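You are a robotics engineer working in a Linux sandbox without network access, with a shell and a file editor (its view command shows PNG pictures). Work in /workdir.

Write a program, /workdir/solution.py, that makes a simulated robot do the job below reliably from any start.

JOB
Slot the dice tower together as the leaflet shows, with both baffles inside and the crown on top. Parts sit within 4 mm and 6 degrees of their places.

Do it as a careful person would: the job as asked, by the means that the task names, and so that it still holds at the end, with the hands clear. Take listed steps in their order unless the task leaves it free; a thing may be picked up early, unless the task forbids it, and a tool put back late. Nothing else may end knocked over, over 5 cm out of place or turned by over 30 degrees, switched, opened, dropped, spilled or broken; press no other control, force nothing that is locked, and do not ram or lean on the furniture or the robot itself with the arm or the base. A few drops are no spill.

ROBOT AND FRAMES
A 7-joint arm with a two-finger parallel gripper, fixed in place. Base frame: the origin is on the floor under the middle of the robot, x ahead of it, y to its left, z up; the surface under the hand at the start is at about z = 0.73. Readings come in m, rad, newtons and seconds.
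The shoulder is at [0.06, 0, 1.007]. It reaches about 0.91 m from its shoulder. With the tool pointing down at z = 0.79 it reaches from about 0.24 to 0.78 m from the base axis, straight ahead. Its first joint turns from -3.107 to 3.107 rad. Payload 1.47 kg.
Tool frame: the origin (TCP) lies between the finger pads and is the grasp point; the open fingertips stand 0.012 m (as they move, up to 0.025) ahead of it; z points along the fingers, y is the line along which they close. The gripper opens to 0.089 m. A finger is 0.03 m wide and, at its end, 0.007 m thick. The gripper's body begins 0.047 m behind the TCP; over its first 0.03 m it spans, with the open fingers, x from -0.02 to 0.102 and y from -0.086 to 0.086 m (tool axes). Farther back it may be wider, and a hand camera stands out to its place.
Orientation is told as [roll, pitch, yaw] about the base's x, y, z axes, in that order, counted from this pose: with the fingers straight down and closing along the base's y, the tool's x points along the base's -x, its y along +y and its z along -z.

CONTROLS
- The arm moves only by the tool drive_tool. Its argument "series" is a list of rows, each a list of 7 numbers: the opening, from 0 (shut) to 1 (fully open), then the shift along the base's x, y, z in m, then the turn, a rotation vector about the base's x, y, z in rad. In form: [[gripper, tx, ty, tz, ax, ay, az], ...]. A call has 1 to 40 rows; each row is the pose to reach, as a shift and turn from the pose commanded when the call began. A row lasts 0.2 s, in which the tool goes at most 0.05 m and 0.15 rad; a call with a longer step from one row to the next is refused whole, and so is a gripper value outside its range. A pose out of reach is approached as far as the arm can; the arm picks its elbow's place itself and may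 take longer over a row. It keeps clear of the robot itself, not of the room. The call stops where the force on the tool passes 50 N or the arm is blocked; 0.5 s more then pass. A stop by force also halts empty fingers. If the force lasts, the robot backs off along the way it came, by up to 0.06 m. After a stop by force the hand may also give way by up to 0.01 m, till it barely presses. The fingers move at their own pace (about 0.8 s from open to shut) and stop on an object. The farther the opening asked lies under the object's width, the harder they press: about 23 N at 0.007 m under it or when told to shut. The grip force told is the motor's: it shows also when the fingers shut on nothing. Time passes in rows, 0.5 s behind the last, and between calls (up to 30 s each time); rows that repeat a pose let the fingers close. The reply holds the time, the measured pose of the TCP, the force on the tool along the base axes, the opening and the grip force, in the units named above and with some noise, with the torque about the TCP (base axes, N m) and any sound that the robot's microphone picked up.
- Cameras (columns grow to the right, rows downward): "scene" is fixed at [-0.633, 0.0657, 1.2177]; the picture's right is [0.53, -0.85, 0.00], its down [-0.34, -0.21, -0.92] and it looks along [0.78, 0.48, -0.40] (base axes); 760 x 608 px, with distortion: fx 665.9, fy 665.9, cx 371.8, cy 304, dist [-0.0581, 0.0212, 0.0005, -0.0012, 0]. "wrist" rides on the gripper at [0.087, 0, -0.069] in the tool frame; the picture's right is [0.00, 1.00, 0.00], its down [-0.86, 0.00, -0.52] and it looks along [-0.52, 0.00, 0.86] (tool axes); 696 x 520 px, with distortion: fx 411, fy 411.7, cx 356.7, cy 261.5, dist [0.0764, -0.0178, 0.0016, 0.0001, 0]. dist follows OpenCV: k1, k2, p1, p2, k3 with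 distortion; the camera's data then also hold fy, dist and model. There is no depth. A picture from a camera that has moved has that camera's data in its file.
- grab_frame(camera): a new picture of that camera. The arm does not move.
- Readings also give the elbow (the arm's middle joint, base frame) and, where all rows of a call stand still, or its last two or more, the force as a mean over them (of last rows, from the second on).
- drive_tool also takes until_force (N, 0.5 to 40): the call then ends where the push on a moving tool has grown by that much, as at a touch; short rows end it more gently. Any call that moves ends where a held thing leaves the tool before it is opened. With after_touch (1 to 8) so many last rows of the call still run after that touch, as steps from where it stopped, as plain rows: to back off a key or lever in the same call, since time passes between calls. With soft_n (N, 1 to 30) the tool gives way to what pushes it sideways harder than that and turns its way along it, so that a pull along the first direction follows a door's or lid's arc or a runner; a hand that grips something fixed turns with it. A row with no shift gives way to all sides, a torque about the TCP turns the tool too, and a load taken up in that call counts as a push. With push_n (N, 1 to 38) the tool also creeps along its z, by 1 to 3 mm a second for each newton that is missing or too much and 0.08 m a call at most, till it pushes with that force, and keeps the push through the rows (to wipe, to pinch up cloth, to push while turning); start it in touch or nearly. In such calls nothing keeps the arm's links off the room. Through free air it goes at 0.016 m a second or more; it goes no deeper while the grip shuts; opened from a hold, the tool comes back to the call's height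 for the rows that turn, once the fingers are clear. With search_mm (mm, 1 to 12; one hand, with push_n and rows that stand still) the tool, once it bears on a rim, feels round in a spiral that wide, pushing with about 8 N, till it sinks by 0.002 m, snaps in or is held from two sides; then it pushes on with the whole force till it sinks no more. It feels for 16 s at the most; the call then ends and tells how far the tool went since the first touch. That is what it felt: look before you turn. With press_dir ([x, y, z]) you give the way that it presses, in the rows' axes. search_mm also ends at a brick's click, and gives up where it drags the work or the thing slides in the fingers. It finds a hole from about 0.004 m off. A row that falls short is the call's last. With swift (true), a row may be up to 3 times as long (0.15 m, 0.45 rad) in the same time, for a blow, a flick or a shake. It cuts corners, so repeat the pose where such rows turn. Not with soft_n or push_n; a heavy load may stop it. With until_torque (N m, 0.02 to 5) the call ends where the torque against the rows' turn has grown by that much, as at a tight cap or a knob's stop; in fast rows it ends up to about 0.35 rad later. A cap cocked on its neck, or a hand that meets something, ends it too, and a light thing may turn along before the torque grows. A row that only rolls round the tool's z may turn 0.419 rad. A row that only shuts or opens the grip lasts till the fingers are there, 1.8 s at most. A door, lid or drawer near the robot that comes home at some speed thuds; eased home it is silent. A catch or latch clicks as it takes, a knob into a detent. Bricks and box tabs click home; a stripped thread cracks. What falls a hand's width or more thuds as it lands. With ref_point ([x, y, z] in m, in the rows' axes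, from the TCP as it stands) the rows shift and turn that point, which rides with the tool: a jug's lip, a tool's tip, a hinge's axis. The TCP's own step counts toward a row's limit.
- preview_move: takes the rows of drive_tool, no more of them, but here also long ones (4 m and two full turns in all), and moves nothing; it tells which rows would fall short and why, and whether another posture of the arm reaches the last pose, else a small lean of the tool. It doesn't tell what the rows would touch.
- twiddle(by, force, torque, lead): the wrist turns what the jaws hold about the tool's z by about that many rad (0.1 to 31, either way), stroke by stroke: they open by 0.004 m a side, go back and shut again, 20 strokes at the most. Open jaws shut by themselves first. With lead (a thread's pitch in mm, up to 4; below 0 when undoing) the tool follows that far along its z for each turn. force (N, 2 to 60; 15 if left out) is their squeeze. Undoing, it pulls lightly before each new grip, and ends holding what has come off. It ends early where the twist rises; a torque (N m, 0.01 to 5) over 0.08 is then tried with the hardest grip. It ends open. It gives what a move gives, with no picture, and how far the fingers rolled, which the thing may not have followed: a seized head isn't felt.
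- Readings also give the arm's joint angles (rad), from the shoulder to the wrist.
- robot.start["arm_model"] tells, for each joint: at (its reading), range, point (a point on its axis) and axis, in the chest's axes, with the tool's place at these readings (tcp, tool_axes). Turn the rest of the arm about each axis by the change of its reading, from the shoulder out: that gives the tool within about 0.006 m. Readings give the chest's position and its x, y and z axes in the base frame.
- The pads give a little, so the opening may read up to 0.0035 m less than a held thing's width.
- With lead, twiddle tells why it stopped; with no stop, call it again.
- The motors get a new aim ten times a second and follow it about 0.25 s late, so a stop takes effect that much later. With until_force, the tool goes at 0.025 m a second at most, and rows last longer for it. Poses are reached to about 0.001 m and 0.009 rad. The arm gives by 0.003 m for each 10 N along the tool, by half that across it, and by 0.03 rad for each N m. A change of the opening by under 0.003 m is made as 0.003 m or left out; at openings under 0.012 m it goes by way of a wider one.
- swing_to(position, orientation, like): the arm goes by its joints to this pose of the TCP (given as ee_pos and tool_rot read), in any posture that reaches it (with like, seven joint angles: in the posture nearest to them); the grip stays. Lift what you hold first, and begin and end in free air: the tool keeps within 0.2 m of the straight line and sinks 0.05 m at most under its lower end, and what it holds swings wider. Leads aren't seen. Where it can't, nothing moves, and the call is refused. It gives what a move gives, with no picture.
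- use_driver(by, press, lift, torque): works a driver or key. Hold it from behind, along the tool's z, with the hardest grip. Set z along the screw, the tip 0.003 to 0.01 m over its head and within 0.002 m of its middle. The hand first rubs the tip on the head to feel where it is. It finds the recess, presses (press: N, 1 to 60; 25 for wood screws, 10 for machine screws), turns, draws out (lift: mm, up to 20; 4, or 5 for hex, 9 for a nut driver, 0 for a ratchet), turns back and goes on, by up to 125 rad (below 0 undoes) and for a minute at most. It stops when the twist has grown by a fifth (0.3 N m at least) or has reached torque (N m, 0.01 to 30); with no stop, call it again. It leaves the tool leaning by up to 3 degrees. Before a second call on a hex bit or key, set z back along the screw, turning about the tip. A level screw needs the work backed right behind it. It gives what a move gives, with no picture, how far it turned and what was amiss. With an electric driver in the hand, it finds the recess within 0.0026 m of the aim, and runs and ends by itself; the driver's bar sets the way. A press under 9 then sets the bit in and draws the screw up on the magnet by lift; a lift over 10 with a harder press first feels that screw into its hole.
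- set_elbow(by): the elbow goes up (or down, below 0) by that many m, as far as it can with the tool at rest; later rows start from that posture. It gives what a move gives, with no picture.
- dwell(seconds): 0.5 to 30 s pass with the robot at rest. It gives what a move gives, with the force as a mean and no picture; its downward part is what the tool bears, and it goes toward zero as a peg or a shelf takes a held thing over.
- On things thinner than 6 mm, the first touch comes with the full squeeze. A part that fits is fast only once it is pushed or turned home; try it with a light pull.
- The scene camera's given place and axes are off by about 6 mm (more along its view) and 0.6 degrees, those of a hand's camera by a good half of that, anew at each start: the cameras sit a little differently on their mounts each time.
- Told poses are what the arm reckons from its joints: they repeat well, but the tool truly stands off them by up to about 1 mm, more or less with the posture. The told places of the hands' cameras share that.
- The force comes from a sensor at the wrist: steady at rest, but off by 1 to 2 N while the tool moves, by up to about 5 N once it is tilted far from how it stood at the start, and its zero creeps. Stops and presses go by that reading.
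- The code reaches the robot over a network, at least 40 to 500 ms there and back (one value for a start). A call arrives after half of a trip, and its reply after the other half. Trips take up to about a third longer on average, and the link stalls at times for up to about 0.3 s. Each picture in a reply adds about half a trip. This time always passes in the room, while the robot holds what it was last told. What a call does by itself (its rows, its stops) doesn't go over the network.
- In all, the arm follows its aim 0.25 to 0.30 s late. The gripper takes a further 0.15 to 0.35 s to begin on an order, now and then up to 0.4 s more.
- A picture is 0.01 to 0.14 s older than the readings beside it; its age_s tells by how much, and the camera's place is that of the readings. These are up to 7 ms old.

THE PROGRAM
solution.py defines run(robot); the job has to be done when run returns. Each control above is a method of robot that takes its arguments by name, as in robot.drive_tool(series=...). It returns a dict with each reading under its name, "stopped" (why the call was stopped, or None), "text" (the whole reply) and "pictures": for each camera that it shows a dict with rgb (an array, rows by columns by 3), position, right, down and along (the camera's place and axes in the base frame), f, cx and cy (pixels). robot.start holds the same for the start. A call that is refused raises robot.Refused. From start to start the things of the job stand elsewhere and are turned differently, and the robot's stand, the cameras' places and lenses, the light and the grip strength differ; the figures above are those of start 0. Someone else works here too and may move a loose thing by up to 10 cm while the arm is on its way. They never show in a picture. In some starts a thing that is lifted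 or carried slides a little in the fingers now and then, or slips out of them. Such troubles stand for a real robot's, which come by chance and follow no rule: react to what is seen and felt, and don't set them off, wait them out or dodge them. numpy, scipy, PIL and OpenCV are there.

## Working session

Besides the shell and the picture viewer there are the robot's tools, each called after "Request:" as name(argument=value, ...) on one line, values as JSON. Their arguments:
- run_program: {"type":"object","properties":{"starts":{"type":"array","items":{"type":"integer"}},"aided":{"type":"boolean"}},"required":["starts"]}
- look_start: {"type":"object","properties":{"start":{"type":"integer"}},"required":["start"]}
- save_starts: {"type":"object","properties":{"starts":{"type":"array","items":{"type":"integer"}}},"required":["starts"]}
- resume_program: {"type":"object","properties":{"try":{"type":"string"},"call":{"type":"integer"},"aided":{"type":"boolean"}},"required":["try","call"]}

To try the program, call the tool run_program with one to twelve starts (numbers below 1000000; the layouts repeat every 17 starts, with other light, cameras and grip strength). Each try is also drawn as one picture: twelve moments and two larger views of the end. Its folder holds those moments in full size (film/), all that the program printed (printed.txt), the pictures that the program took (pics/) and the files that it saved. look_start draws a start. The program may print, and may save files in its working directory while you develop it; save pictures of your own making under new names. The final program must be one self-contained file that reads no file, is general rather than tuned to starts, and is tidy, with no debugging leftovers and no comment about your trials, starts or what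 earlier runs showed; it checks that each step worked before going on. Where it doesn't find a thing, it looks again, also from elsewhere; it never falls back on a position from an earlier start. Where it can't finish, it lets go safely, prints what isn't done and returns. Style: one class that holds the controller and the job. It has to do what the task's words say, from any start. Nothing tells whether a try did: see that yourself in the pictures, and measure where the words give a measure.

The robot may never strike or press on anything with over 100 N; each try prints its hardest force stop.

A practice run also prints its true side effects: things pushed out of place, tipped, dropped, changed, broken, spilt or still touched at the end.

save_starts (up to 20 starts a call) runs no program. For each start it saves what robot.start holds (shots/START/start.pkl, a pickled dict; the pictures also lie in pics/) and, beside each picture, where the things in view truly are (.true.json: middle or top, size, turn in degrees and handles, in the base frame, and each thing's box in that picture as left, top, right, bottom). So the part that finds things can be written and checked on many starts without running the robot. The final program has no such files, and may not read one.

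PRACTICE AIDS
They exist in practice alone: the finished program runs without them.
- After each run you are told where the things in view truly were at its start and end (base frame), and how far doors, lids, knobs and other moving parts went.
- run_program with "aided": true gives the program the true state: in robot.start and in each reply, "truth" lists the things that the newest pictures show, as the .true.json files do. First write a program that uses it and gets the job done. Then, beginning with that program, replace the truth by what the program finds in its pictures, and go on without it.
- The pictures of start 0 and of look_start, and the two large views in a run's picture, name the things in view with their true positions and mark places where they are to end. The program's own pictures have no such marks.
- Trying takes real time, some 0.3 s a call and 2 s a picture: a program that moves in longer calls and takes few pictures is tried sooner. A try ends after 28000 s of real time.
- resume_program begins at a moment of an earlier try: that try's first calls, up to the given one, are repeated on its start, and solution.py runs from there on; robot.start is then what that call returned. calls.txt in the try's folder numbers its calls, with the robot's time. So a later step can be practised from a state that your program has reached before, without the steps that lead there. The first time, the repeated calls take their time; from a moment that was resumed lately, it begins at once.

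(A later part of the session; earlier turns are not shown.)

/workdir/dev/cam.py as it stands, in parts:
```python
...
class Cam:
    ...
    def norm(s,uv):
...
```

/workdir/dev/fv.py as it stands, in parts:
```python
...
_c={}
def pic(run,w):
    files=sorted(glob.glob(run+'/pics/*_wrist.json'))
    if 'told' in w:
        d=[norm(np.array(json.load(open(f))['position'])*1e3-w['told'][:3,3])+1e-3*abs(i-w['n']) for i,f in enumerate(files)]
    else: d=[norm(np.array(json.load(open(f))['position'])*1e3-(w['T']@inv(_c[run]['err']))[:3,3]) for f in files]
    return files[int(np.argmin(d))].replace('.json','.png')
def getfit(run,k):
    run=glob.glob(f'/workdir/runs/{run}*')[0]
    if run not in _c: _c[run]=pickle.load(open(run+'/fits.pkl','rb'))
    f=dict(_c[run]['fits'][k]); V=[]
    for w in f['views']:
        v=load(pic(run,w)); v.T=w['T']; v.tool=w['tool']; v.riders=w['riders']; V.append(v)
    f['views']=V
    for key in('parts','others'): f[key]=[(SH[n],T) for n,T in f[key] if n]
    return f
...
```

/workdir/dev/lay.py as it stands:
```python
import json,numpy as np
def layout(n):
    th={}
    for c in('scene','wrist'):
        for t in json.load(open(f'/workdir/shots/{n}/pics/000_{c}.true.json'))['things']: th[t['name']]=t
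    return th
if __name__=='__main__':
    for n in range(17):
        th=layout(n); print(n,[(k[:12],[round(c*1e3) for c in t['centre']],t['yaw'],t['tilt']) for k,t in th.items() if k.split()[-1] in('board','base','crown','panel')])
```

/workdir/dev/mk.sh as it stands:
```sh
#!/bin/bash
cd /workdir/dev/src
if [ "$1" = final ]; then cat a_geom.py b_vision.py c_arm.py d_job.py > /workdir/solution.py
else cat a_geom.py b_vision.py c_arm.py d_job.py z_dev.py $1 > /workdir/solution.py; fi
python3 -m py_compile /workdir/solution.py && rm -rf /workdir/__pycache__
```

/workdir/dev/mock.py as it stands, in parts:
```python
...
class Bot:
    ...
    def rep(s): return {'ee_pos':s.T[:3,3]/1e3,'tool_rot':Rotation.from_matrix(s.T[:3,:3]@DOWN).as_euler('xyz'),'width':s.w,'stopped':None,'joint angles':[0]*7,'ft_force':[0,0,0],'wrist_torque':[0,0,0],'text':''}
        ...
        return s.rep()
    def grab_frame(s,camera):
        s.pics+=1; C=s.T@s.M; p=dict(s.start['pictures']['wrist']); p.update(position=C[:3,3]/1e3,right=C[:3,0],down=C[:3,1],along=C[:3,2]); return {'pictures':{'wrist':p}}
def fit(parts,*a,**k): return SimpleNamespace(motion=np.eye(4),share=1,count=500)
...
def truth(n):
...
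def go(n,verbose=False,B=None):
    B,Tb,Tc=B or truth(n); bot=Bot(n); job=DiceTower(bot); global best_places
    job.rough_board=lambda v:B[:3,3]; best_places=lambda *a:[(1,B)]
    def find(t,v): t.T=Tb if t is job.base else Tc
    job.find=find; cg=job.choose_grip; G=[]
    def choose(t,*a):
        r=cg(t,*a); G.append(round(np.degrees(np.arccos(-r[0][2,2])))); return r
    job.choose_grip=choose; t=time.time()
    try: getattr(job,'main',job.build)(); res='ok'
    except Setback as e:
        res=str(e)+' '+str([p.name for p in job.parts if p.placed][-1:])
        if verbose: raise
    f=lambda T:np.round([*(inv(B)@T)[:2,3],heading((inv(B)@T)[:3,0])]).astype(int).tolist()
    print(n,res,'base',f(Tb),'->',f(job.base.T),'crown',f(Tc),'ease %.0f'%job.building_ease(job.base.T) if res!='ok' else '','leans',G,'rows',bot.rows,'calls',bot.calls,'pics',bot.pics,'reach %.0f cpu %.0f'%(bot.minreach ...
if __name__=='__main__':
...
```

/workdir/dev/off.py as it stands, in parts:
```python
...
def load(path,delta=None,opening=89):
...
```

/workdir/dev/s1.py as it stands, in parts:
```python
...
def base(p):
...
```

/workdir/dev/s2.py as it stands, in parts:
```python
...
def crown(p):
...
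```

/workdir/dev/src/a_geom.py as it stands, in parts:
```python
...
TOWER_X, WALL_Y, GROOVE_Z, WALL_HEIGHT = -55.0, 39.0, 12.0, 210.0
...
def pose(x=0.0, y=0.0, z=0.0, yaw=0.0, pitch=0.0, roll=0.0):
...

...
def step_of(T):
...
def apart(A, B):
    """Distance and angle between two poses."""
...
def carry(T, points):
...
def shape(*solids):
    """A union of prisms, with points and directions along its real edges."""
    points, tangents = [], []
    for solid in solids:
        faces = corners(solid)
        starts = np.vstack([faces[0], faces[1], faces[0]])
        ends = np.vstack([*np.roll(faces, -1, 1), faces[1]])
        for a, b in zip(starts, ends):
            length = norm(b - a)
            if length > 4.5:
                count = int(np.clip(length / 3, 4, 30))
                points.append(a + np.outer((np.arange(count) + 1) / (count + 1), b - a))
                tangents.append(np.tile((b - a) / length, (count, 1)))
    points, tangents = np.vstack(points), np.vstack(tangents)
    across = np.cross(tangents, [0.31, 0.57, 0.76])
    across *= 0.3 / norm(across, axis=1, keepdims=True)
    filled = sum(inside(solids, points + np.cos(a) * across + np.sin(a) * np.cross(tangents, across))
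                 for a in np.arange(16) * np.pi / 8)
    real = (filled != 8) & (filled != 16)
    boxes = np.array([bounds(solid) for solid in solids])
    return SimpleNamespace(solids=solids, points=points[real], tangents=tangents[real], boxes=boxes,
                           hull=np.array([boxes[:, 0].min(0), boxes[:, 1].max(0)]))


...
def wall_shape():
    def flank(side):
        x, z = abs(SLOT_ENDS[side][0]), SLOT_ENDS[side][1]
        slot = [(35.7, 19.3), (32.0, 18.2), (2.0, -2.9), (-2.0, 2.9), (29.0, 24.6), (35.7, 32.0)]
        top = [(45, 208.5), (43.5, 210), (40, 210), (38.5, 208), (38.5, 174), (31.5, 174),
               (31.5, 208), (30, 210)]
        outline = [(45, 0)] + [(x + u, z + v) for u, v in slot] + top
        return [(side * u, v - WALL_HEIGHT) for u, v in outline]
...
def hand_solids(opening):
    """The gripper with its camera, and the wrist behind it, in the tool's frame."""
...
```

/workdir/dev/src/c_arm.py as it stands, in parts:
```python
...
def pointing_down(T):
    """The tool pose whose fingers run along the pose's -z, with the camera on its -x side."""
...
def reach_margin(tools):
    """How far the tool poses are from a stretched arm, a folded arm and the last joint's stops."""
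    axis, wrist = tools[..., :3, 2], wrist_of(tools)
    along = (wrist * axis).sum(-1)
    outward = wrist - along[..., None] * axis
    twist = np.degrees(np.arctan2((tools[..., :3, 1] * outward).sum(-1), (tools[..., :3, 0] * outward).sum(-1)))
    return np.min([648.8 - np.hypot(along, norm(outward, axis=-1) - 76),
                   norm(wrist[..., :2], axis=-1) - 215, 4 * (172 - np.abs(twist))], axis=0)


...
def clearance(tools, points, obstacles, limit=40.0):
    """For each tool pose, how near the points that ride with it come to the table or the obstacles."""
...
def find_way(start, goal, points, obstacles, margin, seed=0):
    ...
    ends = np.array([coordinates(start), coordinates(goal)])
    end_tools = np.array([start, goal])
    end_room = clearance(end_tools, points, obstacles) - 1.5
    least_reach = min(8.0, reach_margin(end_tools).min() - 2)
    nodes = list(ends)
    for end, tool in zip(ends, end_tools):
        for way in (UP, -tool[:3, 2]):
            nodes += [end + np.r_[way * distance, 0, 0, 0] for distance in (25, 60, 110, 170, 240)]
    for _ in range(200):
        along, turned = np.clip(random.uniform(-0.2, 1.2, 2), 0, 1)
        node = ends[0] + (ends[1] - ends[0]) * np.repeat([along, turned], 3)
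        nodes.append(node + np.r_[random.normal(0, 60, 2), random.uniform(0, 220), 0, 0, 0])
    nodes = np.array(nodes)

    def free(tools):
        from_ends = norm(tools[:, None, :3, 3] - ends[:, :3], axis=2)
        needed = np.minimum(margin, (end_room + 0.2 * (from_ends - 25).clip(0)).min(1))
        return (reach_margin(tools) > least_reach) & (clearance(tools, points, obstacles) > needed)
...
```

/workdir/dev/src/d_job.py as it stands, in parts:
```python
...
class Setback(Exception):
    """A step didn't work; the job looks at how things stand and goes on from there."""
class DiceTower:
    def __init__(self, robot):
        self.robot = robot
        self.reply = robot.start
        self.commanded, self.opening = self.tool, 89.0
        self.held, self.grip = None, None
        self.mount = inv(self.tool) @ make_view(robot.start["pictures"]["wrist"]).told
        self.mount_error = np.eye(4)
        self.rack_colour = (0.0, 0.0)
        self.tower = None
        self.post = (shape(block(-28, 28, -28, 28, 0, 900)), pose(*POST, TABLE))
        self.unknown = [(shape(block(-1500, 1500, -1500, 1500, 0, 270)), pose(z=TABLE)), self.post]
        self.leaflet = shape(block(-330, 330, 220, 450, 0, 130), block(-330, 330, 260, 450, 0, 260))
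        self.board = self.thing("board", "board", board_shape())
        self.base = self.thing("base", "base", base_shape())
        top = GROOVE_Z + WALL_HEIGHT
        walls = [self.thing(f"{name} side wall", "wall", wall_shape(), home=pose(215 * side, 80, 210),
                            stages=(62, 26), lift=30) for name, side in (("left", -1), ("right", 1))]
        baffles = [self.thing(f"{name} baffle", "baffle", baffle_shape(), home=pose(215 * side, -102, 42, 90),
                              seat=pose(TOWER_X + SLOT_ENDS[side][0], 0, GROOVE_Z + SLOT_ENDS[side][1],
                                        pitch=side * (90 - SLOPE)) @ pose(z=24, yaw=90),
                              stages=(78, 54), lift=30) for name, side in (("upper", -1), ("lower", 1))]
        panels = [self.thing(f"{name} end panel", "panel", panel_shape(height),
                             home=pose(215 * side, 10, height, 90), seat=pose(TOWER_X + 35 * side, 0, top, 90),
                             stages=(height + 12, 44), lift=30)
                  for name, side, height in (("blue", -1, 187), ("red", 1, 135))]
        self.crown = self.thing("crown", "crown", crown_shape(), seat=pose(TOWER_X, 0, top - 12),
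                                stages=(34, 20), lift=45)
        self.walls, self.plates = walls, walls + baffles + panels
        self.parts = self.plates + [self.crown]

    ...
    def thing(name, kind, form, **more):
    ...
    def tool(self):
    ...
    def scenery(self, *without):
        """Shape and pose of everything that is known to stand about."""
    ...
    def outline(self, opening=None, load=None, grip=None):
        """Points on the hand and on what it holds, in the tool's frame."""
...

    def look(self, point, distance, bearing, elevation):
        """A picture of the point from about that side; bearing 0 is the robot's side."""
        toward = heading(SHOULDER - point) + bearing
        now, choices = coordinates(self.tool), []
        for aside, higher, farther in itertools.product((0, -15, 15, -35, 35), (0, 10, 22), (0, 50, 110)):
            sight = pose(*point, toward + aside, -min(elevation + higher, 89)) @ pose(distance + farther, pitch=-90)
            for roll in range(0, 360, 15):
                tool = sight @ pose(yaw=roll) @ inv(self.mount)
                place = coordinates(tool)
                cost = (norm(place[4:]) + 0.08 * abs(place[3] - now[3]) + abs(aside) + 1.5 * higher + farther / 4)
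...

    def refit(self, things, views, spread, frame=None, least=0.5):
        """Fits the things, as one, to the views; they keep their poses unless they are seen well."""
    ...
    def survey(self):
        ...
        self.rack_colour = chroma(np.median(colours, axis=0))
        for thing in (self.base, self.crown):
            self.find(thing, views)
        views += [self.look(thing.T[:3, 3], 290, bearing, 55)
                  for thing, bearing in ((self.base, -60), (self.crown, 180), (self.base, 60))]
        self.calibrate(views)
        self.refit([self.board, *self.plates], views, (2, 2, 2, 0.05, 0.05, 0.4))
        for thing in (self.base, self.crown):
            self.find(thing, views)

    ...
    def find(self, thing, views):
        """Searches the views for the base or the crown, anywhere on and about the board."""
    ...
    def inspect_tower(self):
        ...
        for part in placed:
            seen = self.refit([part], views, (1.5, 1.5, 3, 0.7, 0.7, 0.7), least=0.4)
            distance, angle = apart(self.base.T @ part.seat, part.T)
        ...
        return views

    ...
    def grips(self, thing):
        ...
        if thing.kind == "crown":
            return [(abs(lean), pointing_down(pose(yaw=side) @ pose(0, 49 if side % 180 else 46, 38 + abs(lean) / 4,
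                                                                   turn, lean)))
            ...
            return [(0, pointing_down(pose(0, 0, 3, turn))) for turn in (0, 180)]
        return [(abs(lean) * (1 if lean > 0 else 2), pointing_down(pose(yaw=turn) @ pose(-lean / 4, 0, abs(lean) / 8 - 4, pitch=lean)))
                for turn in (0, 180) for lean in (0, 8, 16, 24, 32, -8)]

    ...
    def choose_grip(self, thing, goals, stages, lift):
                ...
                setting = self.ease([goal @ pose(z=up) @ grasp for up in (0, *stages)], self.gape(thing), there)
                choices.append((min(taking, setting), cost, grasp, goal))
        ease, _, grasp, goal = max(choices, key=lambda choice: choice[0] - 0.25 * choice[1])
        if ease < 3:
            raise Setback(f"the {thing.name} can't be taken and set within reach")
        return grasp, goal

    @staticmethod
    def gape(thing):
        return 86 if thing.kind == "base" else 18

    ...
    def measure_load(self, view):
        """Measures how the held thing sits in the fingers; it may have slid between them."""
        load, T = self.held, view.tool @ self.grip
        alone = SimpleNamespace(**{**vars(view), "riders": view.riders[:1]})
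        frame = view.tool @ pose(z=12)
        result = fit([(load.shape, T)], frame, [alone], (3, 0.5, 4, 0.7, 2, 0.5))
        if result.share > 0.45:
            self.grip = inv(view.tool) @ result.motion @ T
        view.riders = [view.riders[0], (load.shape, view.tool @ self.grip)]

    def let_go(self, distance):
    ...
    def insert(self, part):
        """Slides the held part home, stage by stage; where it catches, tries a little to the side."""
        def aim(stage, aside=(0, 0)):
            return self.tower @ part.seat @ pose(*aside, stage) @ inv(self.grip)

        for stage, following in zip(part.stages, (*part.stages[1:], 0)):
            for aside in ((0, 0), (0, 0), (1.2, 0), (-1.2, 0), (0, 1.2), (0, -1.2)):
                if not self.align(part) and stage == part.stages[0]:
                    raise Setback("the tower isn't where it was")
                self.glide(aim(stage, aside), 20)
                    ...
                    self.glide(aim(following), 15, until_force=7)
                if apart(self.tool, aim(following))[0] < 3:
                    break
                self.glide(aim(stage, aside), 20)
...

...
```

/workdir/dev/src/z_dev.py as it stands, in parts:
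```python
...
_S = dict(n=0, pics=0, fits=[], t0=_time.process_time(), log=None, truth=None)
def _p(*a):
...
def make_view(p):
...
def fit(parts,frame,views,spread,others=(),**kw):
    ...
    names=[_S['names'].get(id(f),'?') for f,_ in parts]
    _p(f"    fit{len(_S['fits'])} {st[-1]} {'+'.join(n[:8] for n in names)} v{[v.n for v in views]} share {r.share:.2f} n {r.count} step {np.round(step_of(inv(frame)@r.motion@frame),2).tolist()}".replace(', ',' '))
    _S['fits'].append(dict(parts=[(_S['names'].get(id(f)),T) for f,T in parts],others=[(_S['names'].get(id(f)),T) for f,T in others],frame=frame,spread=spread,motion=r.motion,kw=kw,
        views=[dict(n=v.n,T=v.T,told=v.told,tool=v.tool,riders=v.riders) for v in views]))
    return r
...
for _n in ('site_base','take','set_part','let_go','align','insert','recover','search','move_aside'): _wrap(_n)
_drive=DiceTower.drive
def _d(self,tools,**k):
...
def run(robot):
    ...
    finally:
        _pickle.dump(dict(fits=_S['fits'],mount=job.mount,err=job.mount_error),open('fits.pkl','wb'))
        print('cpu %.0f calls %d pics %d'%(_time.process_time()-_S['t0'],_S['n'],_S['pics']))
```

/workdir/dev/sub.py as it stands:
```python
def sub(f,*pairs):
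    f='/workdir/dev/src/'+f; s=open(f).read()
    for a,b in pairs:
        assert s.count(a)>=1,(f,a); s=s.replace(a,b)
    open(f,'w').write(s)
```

```bash
cd /workdir/dev; cp -r src src_011; python3 - <<'E'
from sub import sub
sub('a_geom.py',("np.clip(length / 3, 4, 30)","np.clip(length / 3, 6, 30)"),
 ("top = [(45, 208.5), (43.5, 210), (40, 210), (38.5, 208), (38.5, 174), (31.5, 174),\n               (31.5, 208), (30, 210)]",
  "top = [(45, 208.5), (43.5, 210), (40.5, 210), (38.5, 207), (38.5, 174), (31.5, 174),\n               (31.5, 207), (29.5, 210)]"))
sub('c_arm.py',
("""    for _ in range(200):
        along,""","""        for _ in range(40):
            nodes.append(end + np.r_[random.normal(0, 70, 2), random.uniform(0, 50), 0, 0, 0])
    for _ in range(200):
        along,"""),
("""                   norm(wrist[..., :2], axis=-1) - 215, 4 * (172 - np.abs(twist))], axis=0)""",
"""                   norm(wrist[..., :2], axis=-1) - 215, 4 * (172 - np.abs(twist)),
                   4 * (130 - np.degrees(np.arctan2(wrist[..., 1], wrist[..., 0])))], axis=0)"""),
("a folded arm and the last joint's stops.","a folded arm, the last joint's stops and the post."))
sub('d_job.py',
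("""        self.mount_error = np.eye(4)
""","""        self.mount_error, self.scene_error = np.eye(4), np.eye(4)
"""),
("stages=(height + 12, 44), lift=30)","stages=(height + 12, height - 50, 44), lift=30)"),
("""    def look(self, point,""",'''    def overview(self):
        view = make_view(self.robot.grab_frame(camera="scene")["pictures"]["scene"])
        view.T = self.scene_error @ view.told
        view.riders = [(shape(*hand_solids(self.reply["width"] * 1e3)), self.tool)]
        return view

    def look(self, point,'''),
("""        for thing in (self.base, self.crown):
            self.find(thing, views)

    def calibrate""","""        for thing in (self.base, self.crown):
            self.find(thing, views)
        things = [(t.shape, t.T) for t in (self.board, self.base, *self.parts)]
        result = fit(things, self.board.T @ pose(z=60), [self.overview()], (12, 12, 12, 0.6, 0.6, 0.6), [self.post])
        self.scene_error = inv(result.motion) @ self.scene_error

    def calibrate"""),
("pointing_down(pose(yaw=side) @ pose(0, 49 if side % 180 else 46, 38 + abs(lean) / 4,",
 "pointing_down(pose(yaw=side) @ pose(0, 49 if side % 180 else 46, 35 + abs(lean) / 4,"),
("""        return [(abs(lean) * (1 if lean > 0 else 2), pointing_down(pose(yaw=turn) @ pose(-lean / 4, 0, abs(lean) / 8 - 4, pitch=lean)))
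                for""","""        return [(abs(lean) * (1 if lean > 0 else 2), pointing_down(pose(0, 0, 0.3 * abs(lean) - 24, turn, lean)))
                for"""),
("""        load, T = self.held, view.tool @ self.grip
        alone = SimpleNamespace(**{**vars(view), "riders": view.riders[:1]})
        frame = view.tool @ pose(z=12)
        result = fit([(load.shape, T)], frame, [alone], (3, 0.5, 4, 0.7, 2, 0.5))
        if result.share > 0.45:
            self.grip = inv(view.tool) @ result.motion @ T
        view.riders = [view.riders[0], (load.shape, view.tool @ self.grip)]
""","""        load, frame = self.held, view.tool @ pose(z=12)
        view.riders, overview, scenery = view.riders[:1], self.overview(), self.scenery()
        results = []
        for slide in range(-5, 36, 5):
            T = view.tool @ self.grip @ pose(z=-slide)
            result = fit([(load.shape, T)], frame, [view, overview], (2.5, 0.5, 3, 1.5, 2, 0.5), scenery)
            T = result.motion @ T
            results.append((result.share - 0.001 * apart(T, view.tool @ self.grip)[0], T))
        share, T = max(results, key=lambda result: result[0])
        if share > 0.35:
            T = fit([(load.shape, T)], frame, [view], (0.7, 0.4, 0.7, 0.4, 0.4, 0.4), scenery).motion @ T
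            self.grip = inv(view.tool) @ T
        view.riders.append((load.shape, view.tool @ self.grip))
"""),
("""        def aim(stage, aside=(0, 0)):
            return self.tower @ part.seat @ pose(*aside, stage) @ inv(self.grip)

        for stage, following in zip(part.stages, (*part.stages[1:], 0)):
""","""        def aim(stage, aside=(0, 0)):
            return self.tower @ pose(outward) @ part.seat @ pose(*aside, stage) @ inv(self.grip)

        for stage, following in zip(part.stages, (*part.stages[1:], 0)):
            # A panel keeps a little away from the baffles' ends while it passes them.
            outward = 2 * np.sign(part.seat[0, 3] - TOWER_X) * (part.kind == "panel" and stage == part.stages[1])
"""),
("""                if apart(self.tool, aim(following))[0] < 3:
                    break""","""                if apart(self.tool, aim(following))[0] < (6 if part is self.crown else 3):
                    break"""),
("seen = self.refit([part], views, (1.5, 1.5, 3, 0.7, 0.7, 0.7), least=0.4)",
 "seen = self.refit([part], views, (1.5, 3, 3, 1.2, 0.7, 0.7), least=0.4)"),
)
sub('z_dev.py',
("""    _p(f"    fit{len(_S['fits'])} {st[-1]}""","""    if st[-1] not in ('find',) and not (st[-1]=='measure_load' and len(views)>1): _p(f"    fit{len(_S['fits'])} {st[-1]}"""),
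("views=[dict(n=v.n,","share=r.share,fn=st[-1],views=[dict(n=v.n,"),
("_drive=DiceTower.drive","""_ml=DiceTower.measure_load
def _m(self,view):
    g=self.grip; k=len(_S['fits']); _ml(self,view); e=step_of(inv(g)@self.grip)
    _p(f"     load fit{k}..",[round(f['share'],2) for f in _S['fits'][k:]],'change',np.round(e,1).tolist(),'centre',np.round(carry(view.tool@self.grip,self.held.shape.hull.mean(0))).tolist())
DiceTower.measure_load=_m
_drive=DiceTower.drive"""))
s=open('fv.py').read()
a=s.index('def pic('); b=s.index('def getfit')
s=s[:a]+"""def pic(run,w):
    files=[f for f in sorted(glob.glob(run+'/pics/*.png')) if '/000_' not in f]
    d=lambda f:norm(np.array(json.load(open(f.replace('.png','.json')))['position'])*1e3-w['told'][:3,3])
    off=len(files)-_c[run].get('pics',len(files))
    i=w['n']-1+off
    return files[min(range(len(files)),key=lambda j:abs(j-i)+10*d(files[j]))]
"""+s[b:]
open('fv.py','w').write(s)
sub('z_dev.py',("dict(fits=_S['fits'],","dict(pics=_S['pics'],fits=_S['fits'],"))
s=open('mock.py').read()
s=s.replace("    def grab_frame(s,camera):\n","    def swing_to(s,**k): s.calls+=1; return s.rep()\n    def grab_frame(s,camera):\n        if camera=='scene': return {'pictures':s.start['pictures']}\n")
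open('mock.py','w').write(s)
E
(python3 mock.py 0 1 2 3 4 5 6 7 8 > /tmp/m1 2>&1 & python3 mock.py 9 10 11 12 13 14 15 16 > /tmp/m2 2>&1; wait); cat /tmp/m1 /tmp/m2
```

```text
0 the left side wall can't be taken and set within reach [] base [-42, 54, 89] -> [0, 25, 166] crown [81, -183, -122] ease 20 leans [0] rows 425 calls 30 pics 13 reach 55 cpu 4
1 the left side wall can't be taken and set within reach [] base [0, 55, 0] -> [0, -5, 166] crown [-63, -170, -117] ease 20 leans [0] rows 393 calls 27 pics 13 reach 38 cpu 4
2 the left side wall can't be taken and set within reach [] base [0, 55, 0] -> [0, 25, 180] crown [65, -175, 24] ease 22 leans [0] rows 430 calls 29 pics 13 reach 32 cpu 5
3 the left side wall can't be taken and set within reach [] base [0, 55, 0] -> [0, 55, 166] crown [-15, -140, 9] ease 25 leans [0] rows 401 calls 29 pics 13 reach 50 cpu 5
4 the left side wall can't be taken and set within reach [] base [-34, 112, -180] -> [0, 70, 166] crown [84, -113, 102] ease 25 leans [0] rows 312 calls 23 pics 13 reach 63 cpu 4
5 the left side wall can't be taken and set within reach [] base [0, 53, 0] -> [-15, 25, 180] crown [-38, -102, 86] ease 13 leans [0] rows 398 calls 27 pics 13 reach 43 cpu 4
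6 the left side wall can't be taken and set within reach [] base [-19, 84, 166] -> [0, 55, 166] crown [74, -182, 134] ease 25 leans [0] rows 312 calls 25 pics 13 reach 43 cpu 4
7 the left side wall can't be taken and set within reach [] base [0, 55, 0] -> [30, 70, 0] crown [45, -87, -42] ease 11 leans [0] rows 318 calls 25 pics 13 reach 39 cpu 3
8 the left side wall can't be taken and set within reach [] base [25, 30, 107] -> [15, 25, -180] crown [5, -172, 19] ease 24 leans [0] rows 346 calls 27 pics 13 reach 39 cpu 4
9 the left side wall can't be taken and set within reach [] base [0, 55, 0] -> [0, 55, 166] crown [77, -120, 165] ease 25 leans [0] rows 383 calls 25 pics 13 reach 37 cpu 4
10 the left side wall can't be taken and set within reach [] base [0, 55, 0] -> [15, -35, 14] crown [40, -186, -100] ease 21 leans [0] rows 322 calls 24 pics 13 reach 65 cpu 5
11 the left side wall can't be taken and set within reach [] base [0, 55, 0] -> [15, 55, -14] crown [-8, -160, 102] ease 20 leans [0] rows 311 calls 24 pics 13 reach 48 cpu 4
12 the left side wall can't be taken and set within reach [] base [0, 55, 0] -> [0, 55, 180] crown [-22, -135, 141] ease 22 leans [0] rows 427 calls 29 pics 13 reach 44 cpu 6
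13 the left side wall can't be taken and set within reach [] base [0, 55, 0] -> [0, 25, 180] crown [3, -139, 26] ease 22 leans [0] rows 431 calls 29 pics 13 reach 31 cpu 4
14 the left side wall can't be taken and set within reach [] base [-10, 81, 13] -> [0, 70, 180] crown [51, -83, -175] ease 22 leans [0] rows 398 calls 27 pics 13 reach 50 cpu 6
15 the left side wall can't be taken and set within reach [] base [-7, 46, -167] -> [-7, 46, -167] crown [60, -128, 50] ease 16 leans [] rows 238 calls 16 pics 10 reach 58 cpu 2
16 the left side wall can't be taken and set within reach [] base [0, 55, 0] -> [0, 55, 166] crown [-46, -81, -96] ease 25 leans [0] rows 438 calls 31 pics 13 reach 43 cpu 6
```

```bash
cd /workdir/dev; python3 - <<'E'
from sub import sub
sub('d_job.py',
("""        return [(abs(lean) * (1 if lean > 0 else 2), pointing_down(pose(0, 0, 0.3 * abs(lean) - 24, turn, lean)))
                for turn in (0, 180) for lean in (0, 8, 16, 24, 32, -8)]""",
"""        return [(max(lean, -2 * lean) + 48 - 2 * depth, pointing_down(pose(0, 0, 0.2 * abs(lean) - depth, turn, lean)))
                for turn in (0, 180) for lean in (0, 8, 16, 24, 32, -8) for depth in (24, 16, 8)]"""),
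("G.append","G.append") if False else ("return 86 if thing.kind == \"base\" else 18","return 86 if thing.kind == \"base\" else 16"),
)
s=open('mock.py').read()
s=s.replace("G.append(round(np.degrees(np.arccos(-r[0][2,2]))))","G.append(f'{np.degrees(np.arccos(-r[0][2,2])):.0f}/{r[0][2,3]:.0f}')")
s=s.replace("'leans',G,","'leans',*G,")
open('mock.py','w').write(s)
E
cat > mk2.sh <<'E'
#!/bin/bash
cd /workdir/dev; export OMP_NUM_THREADS=1 OPENBLAS_NUM_THREADS=1
(python3 mock.py 0 1 2 3 4 5 6 7 8 > /tmp/m1 2>&1 & python3 mock.py 9 10 11 12 13 14 15 16 > /tmp/m2 2>&1; wait); cat /tmp/m1 /tmp/m2
E
chmod +x mk2.sh; ./mk2.sh
```

```text
0 the left side wall can't be taken and set within reach [] base [-42, 54, 89] -> [0, 25, 166] crown [81, -183, -122] ease 20 leans 0/52 rows 425 calls 30 pics 13 reach 55 cpu 4
1 the arm found no way to a pose ['left side wall'] base [0, 55, 0] -> [0, -5, 166] crown [-63, -170, -117] ease 20 leans 0/52 16/-13 24/-19 rows 682 calls 51 pics 21 reach 6 cpu 56
2 the left side wall can't be taken and set within reach [] base [0, 55, 0] -> [0, 25, 180] crown [65, -175, 24] ease 22 leans 0/52 rows 430 calls 29 pics 13 reach 32 cpu 5
3 the left side wall can't be taken and set within reach [] base [0, 55, 0] -> [0, 55, 166] crown [-15, -140, 9] ease 25 leans 0/52 rows 401 calls 29 pics 13 reach 50 cpu 5
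4 the left side wall can't be taken and set within reach [] base [-34, 112, -180] -> [0, 70, 166] crown [84, -113, 102] ease 25 leans 0/52 rows 312 calls 23 pics 13 reach 63 cpu 4
5 the left side wall can't be taken and set within reach [] base [0, 53, 0] -> [-15, 25, 180] crown [-38, -102, 86] ease 13 leans 0/52 rows 398 calls 27 pics 13 reach 43 cpu 4
6 the left side wall can't be taken and set within reach [] base [-19, 84, 166] -> [0, 55, 166] crown [74, -182, 134] ease 25 leans 0/52 rows 312 calls 25 pics 13 reach 43 cpu 4
7 the left side wall can't be taken and set within reach [] base [0, 55, 0] -> [30, 70, 0] crown [45, -87, -42] ease 11 leans 0/52 rows 318 calls 25 pics 13 reach 39 cpu 3
8 the left side wall can't be taken and set within reach [] base [25, 30, 107] -> [15, 25, -180] crown [5, -172, 19] ease 24 leans 0/52 rows 346 calls 27 pics 13 reach 39 cpu 5
9 the left side wall can't be taken and set within reach [] base [0, 55, 0] -> [0, 55, 166] crown [77, -120, 165] ease 25 leans 0/52 rows 383 calls 25 pics 13 reach 37 cpu 5
10 the left side wall can't be taken and set within reach [] base [0, 55, 0] -> [15, -35, 14] crown [40, -186, -100] ease 21 leans 0/52 rows 322 calls 24 pics 13 reach 65 cpu 5
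11 the left side wall can't be taken and set within reach [] base [0, 55, 0] -> [15, 55, -14] crown [-8, -160, 102] ease 20 leans 0/52 rows 311 calls 24 pics 13 reach 48 cpu 5
12 ok base [0, 55, 0] -> [0, 55, 180] crown [-22, -135, 141]  leans 0/52 16/-13 0/-24 0/3 0/3 16/-21 8/-22 0/35 rows 2275 calls 167 pics 57 reach 8 cpu 60
13 the left side wall can't be taken and set within reach [] base [0, 55, 0] -> [0, 25, 180] crown [3, -139, 26] ease 22 leans 0/52 rows 431 calls 29 pics 13 reach 31 cpu 5
14 the left side wall can't be taken and set within reach [] base [-10, 81, 13] -> [0, 70, 180] crown [51, -83, -175] ease 22 leans 0/52 rows 398 calls 27 pics 13 reach 50 cpu 6
15 the left side wall can't be taken and set within reach [] base [-7, 46, -167] -> [-7, 46, -167] crown [60, -128, 50] ease 16 leans rows 238 calls 16 pics 10 reach 58 cpu 2
16 the left side wall can't be taken and set within reach [] base [0, 55, 0] -> [0, 55, 166] crown [-46, -81, -96] ease 25 leans 0/52 rows 438 calls 31 pics 13 reach 43 cpu 6
```

```bash
cd /workdir/dev; cat > /tmp/t.py <<'E'
exec(open('/workdir/dev/mock.py').read().split("if __name__")[0])
job=DiceTower(Bot(3)); B,Tb,Tc=truth(3); job.board.T=B; job.base.T=Tb; job.crown.T=Tc
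for p in job.plates: p.T=B@p.home
w=job.walls[0]
for d in (0,2,4,6,8,10,12,16):
    g=pointing_down(pose(0,0,-d))
    print(d,[round(float(clearance((w.T@g)[None],job.outline(gp),job.scenery(w,job.board))[0]),1) for gp in (14,16,18)])
E
python3 /tmp/t.py
```

```text
0 [11.9, 11.4, 11.0]
2 [10.4, 9.8, 9.3]
4 [9.1, 8.4, 7.8]
6 [8.1, 7.3, 6.6]
8 [7.5, 6.6, 5.7]
10 [7.4, 6.4, 5.5]
12 [7.4, 6.4, 5.5]
16 [4.9, 5.0, 5.1]
```

```bash
cd /workdir/dev; python3 - <<'E'
from sub import sub
sub('d_job.py',
("""                choices.append((min(taking, setting), cost, grasp, goal))
        ease, _, grasp, goal = max(choices, key=lambda choice: choice[0] - 0.25 * choice[1])
        if ease < 3:
            raise Setback(f"the {thing.name} can't be taken and set within reach")
        return grasp, goal
""","""                if min(taking, setting) > 3:
                    choices.append((cost + 250 / taking + 250 / setting, grasp, goal))
        if not choices:
            raise Setback(f"the {thing.name} can't be taken and set within reach")
        return min(choices, key=lambda choice: choice[0])[1:]
"""),
("max(lean, -2 * lean) + 48 - 2 * depth","max(lean, -2 * lean) + 24 - depth"))
E
./mk2.sh
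```

```text
0 ok base [-42, 54, 89] -> [0, 25, 166] crown [81, -183, -122]  leans 0/52 0/-8 0/-24 0/3 0/3 0/-24 0/-24 0/35 rows 2254 calls 169 pics 57 reach 12 cpu 70
1 the arm found no way to a pose ['left side wall'] base [0, 55, 0] -> [0, -5, 166] crown [-63, -170, -117] ease 20 leans 0/52 16/-13 24/-19 rows 682 calls 51 pics 21 reach 6 cpu 57
2 ok base [0, 55, 0] -> [0, 25, 180] crown [65, -175, 24]  leans 0/52 32/-10 24/-19 0/3 0/3 8/-22 0/-24 0/35 rows 2295 calls 167 pics 57 reach 11 cpu 73
3 ok base [0, 55, 0] -> [0, 55, 166] crown [-15, -140, 9]  leans 0/52 0/-8 0/-24 0/3 0/3 0/-24 0/-24 0/35 rows 2272 calls 170 pics 57 reach 43 cpu 53
4 ok base [-34, 112, -180] -> [0, 70, 166] crown [84, -113, 102]  leans 0/52 0/-8 0/-24 0/3 0/3 0/-24 0/-24 0/35 rows 2121 calls 161 pics 57 reach 17 cpu 49
5 ok base [0, 53, 0] -> [-15, 25, 180] crown [-38, -102, 86]  leans 0/52 16/-13 16/-21 0/3 0/3 8/-22 0/-24 0/35 rows 2323 calls 168 pics 57 reach 10 cpu 62
6 ok base [-19, 84, 166] -> [0, 55, 166] crown [74, -182, 134]  leans 0/52 0/-8 0/-24 0/3 0/3 0/-24 0/-24 0/35 rows 2128 calls 165 pics 57 reach 17 cpu 55
7 ok base [0, 55, 0] -> [30, 70, 0] crown [45, -87, -42]  leans 0/52 0/-16 8/-22 0/3 0/3 16/-21 8/-22 0/35 rows 2133 calls 164 pics 57 reach 4 cpu 27
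8 ok base [25, 30, 107] -> [15, 25, -180] crown [5, -172, 19]  leans 0/52 0/-8 0/-24 0/3 0/3 0/-24 0/-24 0/35 rows 2236 calls 169 pics 57 reach 36 cpu 47
9 ok base [0, 55, 0] -> [0, 55, 166] crown [77, -120, 165]  leans 0/52 0/-8 0/-24 0/3 0/3 0/-24 0/-24 0/35 rows 2226 calls 165 pics 57 reach 37 cpu 47
10 ok base [0, 55, 0] -> [15, -35, 14] crown [40, -186, -100]  leans 0/52 16/-13 0/-24 0/3 0/3 0/-24 0/-24 0/35 rows 2057 calls 157 pics 57 reach 20 cpu 34
11 ok base [0, 55, 0] -> [15, 55, -14] crown [-8, -160, 102]  leans 0/52 0/-8 0/-24 0/3 0/3 0/-24 0/-24 0/35 rows 2131 calls 163 pics 57 reach 16 cpu 29
12 ok base [0, 55, 0] -> [0, 55, 180] crown [-22, -135, 141]  leans 0/52 16/-13 0/-24 0/3 0/3 8/-22 8/-22 0/35 rows 2278 calls 167 pics 57 reach 8 cpu 60
13 ok base [0, 55, 0] -> [0, 25, 180] crown [3, -139, 26]  leans 0/52 32/-10 24/-19 0/3 0/3 8/-22 0/-24 0/35 rows 2293 calls 167 pics 57 reach 11 cpu 78
14 ok base [-10, 81, 13] -> [0, 70, 180] crown [51, -83, -175]  leans 0/52 0/-8 0/-24 0/3 0/3 0/-24 0/-24 0/35 rows 2222 calls 167 pics 57 reach 32 cpu 42
15 ok base [-7, 46, -167] -> [-7, 46, -167] crown [60, -128, 50]  leans 0/-8 0/-24 0/3 0/3 0/-24 0/-24 0/35 rows 2137 calls 159 pics 54 reach 32 cpu 43
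16 ok base [0, 55, 0] -> [0, 55, 166] crown [-46, -81, -96]  leans 0/52 0/-8 0/-24 0/3 0/3 0/-24 0/-24 0/35 rows 2319 calls 172 pics 57 reach 20 cpu 50
```

```bash
cd /workdir/dev; ./mk.sh; wc -l ../solution.py
```

```text
1097 ../solution.py
```

Request:
run_program(starts=[3,11], aided=true)

```text
start 3: the program ran to its end; ended at 130 s after 36 calls; force stops 0; side effects: none; picture: runs/012_start3/film.png
truly, at the start (base frame, m): dice tower base middle [0.063, 0.535, 0.772], turned 0.0 degrees; slotted side wall middle [-0.152, 0.562, 0.844], turned 0.0 degrees; slotted side wall middle [0.278, 0.558, 0.844], turned 0.0 degrees; yellow baffle middle [-0.153, 0.38, 0.76], turned 0.0 degrees; yellow baffle middle [0.277, 0.376, 0.76], turned 0.0 degrees; blue end panel middle [-0.152, 0.492, 0.832], turned 0.0 degrees; red end panel middle [0.278, 0.488, 0.806], turned 0.0 degrees; tower crown middle [0.048, 0.34, 0.755], turned 9.0 degrees; green felt board middle [0.063, 0.48, 0.742], turned 0.0 degrees; red mailer left inner wall middle [0.477, 0.402, 0.731], turned to 0.0 degrees (shut 90.0, open 0.0); red mailer left wall top middle [0.513, 0.402, 0.731], turned to 0.0 degrees (shut 90.0, open 0.0); blue card deck middle [0.458, 0.58, 0.739], turned 4.0 degrees; red mailer left outer wall middle [0.551, 0.402, 0.731], turned to -0.0 degrees (shut 90.0, open 0.0); red mailer left front ear middle [0.562, 0.311, 0.731], turned to -0.0 degrees (shut 90.0, open 0.0); red mailer left back ear middle [0.562, 0.494, 0.731], turned to 0.0 degrees (shut 90.0, open 0.0)
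truly, at the end (base frame, m): dice tower base middle [0.074, 0.534, 0.772], turned 37.0 degrees; slotted side wall middle [-0.152, 0.562, 0.844], turned 0.0 degrees; slotted side wall middle [0.278, 0.558, 0.844], turned 0.0 degrees; yellow baffle middle [-0.153, 0.38, 0.76], turned 0.0 degrees; yellow baffle middle [0.277, 0.376, 0.76], turned 0.0 degrees; blue end panel middle [-0.152, 0.492, 0.832], turned 0.0 degrees; red end panel middle [0.278, 0.488, 0.806], turned 0.0 degrees; tower crown middle [0.048, 0.34, 0.755], turned 9.0 degrees; green felt board middle [0.063, 0.48, 0.742], turned 0.0 degrees; dice tower leaflet middle [0.142, 0.779, 0.863], turned -1.0 degrees; blue card deck middle [0.458, 0.58, 0.739], turned 4.0 degrees; red mailer left inner wall middle [0.477, 0.402, 0.731], turned to 0.0 degrees (shut 90.0, open 0.0)
truly, parts that move: red mailer left inner wall turns from 90 (shut) to 0 (open) degrees: 0 at the start, 0 to 0 on the way, 0 at the end; red mailer left wall top turns from 90 (shut) to 0 (open) degrees: 0 at the start, 0 to 0 on the way, 0 at the end; red mailer left outer wall turns from 90 (shut) to 0 (open) degrees: -0 at the start, -0 to -0 on the way, -0 at the end; red mailer left front ear turns from 90 (shut) to 0 (open) degrees: -0 at the start, -0 to -0 on the way, -0 at the end; red mailer left back ear turns from 90 (shut) to 0 (open) degrees: 0 at the start, 0 to 0 on the way, 0 at the end
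tools,**k); e=step_of(inv(tools[-1])@self.tool)
  File "solution.py", line 635, in drive
    self.check_load()
    ~~~~~~~~~~~~~~~^^
  File "solution.py", line 643, in check_load
    raise Setback(f"the {lost.name} slipped out of the fingers")
<run_path>.Setback: the base slipped out of the fingers

cpu 35 calls 36 pics 14

start 11: the program ran to its end; ended at 608 s after 249 calls; force stops 0; side effects: none; picture: runs/012_start11/film.png
truly, at the start (base frame, m): dice tower base middle [0.12, 0.534, 0.772], turned -2.0 degrees; slotted side wall middle [-0.093, 0.568, 0.844], turned -2.0 degrees; slotted side wall middle [0.336, 0.55, 0.844], turned -2.0 degrees; yellow baffle middle [-0.101, 0.386, 0.76], turned -2.0 degrees; yellow baffle middle [0.329, 0.368, 0.76], turned -2.0 degrees; blue end panel middle [-0.096, 0.498, 0.832], turned -2.0 degrees; red end panel middle [0.333, 0.48, 0.806], turned -2.0 degrees; tower crown middle [0.104, 0.319, 0.755], turned 100.0 degrees; green felt board middle [0.118, 0.479, 0.742], turned -2.0 degrees; dice tower leaflet middle [0.142, 0.808, 0.863], turned -3.0 degrees; blue card deck middle [0.508, 0.58, 0.739], turned 4.0 degrees; red mailer left inner wall middle [0.527, 0.402, 0.731], turned to 0.0 degrees (shut 90.0, open 0.0)
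truly, at the end (base frame, m): dice tower base middle [0.135, 0.532, 0.772], turned -16.0 degrees; slotted side wall middle [0.093, 0.585, 0.856], turned -16.0 degrees; slotted side wall middle [0.072, 0.511, 0.856], turned -16.0 degrees; yellow baffle middle [0.071, 0.551, 0.887], turned -16.0 degrees; yellow baffle middle [0.094, 0.545, 0.839], turned 164.0 degrees; blue end panel middle [0.049, 0.558, 0.867], turned -16.0 degrees; red end panel middle [0.116, 0.538, 0.893], turned 164.0 degrees; tower crown middle [0.082, 0.547, 0.964], turned -16.0 degrees; dice tower leaflet middle [0.142, 0.808, 0.863], turned -3.0 degrees; green felt board middle [0.118, 0.479, 0.742], turned -2.0 degrees; blue card deck middle [0.508, 0.58, 0.739], turned 4.0 degrees
truly, parts that move: red mailer left inner wall turns from 90 (shut) to 0 (open) degrees: 0 at the start, 0 to 0 on the way, 0 at the end; red mailer left wall top turns from 90 (shut) to 0 (open) degrees: 0 at the start, 0 to 0 on the way, 0 at the end; red mailer left back ear turns from 90 (shut) to 0 (open) degrees: 0 at the start, 0 to 0 on the way, 0 at the end; red mailer left outer wall turns from 90 (shut) to 0 (open) degrees: -0 at the start, -0 to -0 on the way, -0 at the end; red mailer left lid wing turns from 90 (shut) to 0 (open) degrees: 0 at the start, 0 to 0 on the way, 0 at the end; red mailer left front ear turns from 90 (shut) to 0 (open) degrees: -0 at the start, -0 to -0 on the way, -0 at the end
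cpu 89 calls 249 pics 83
```

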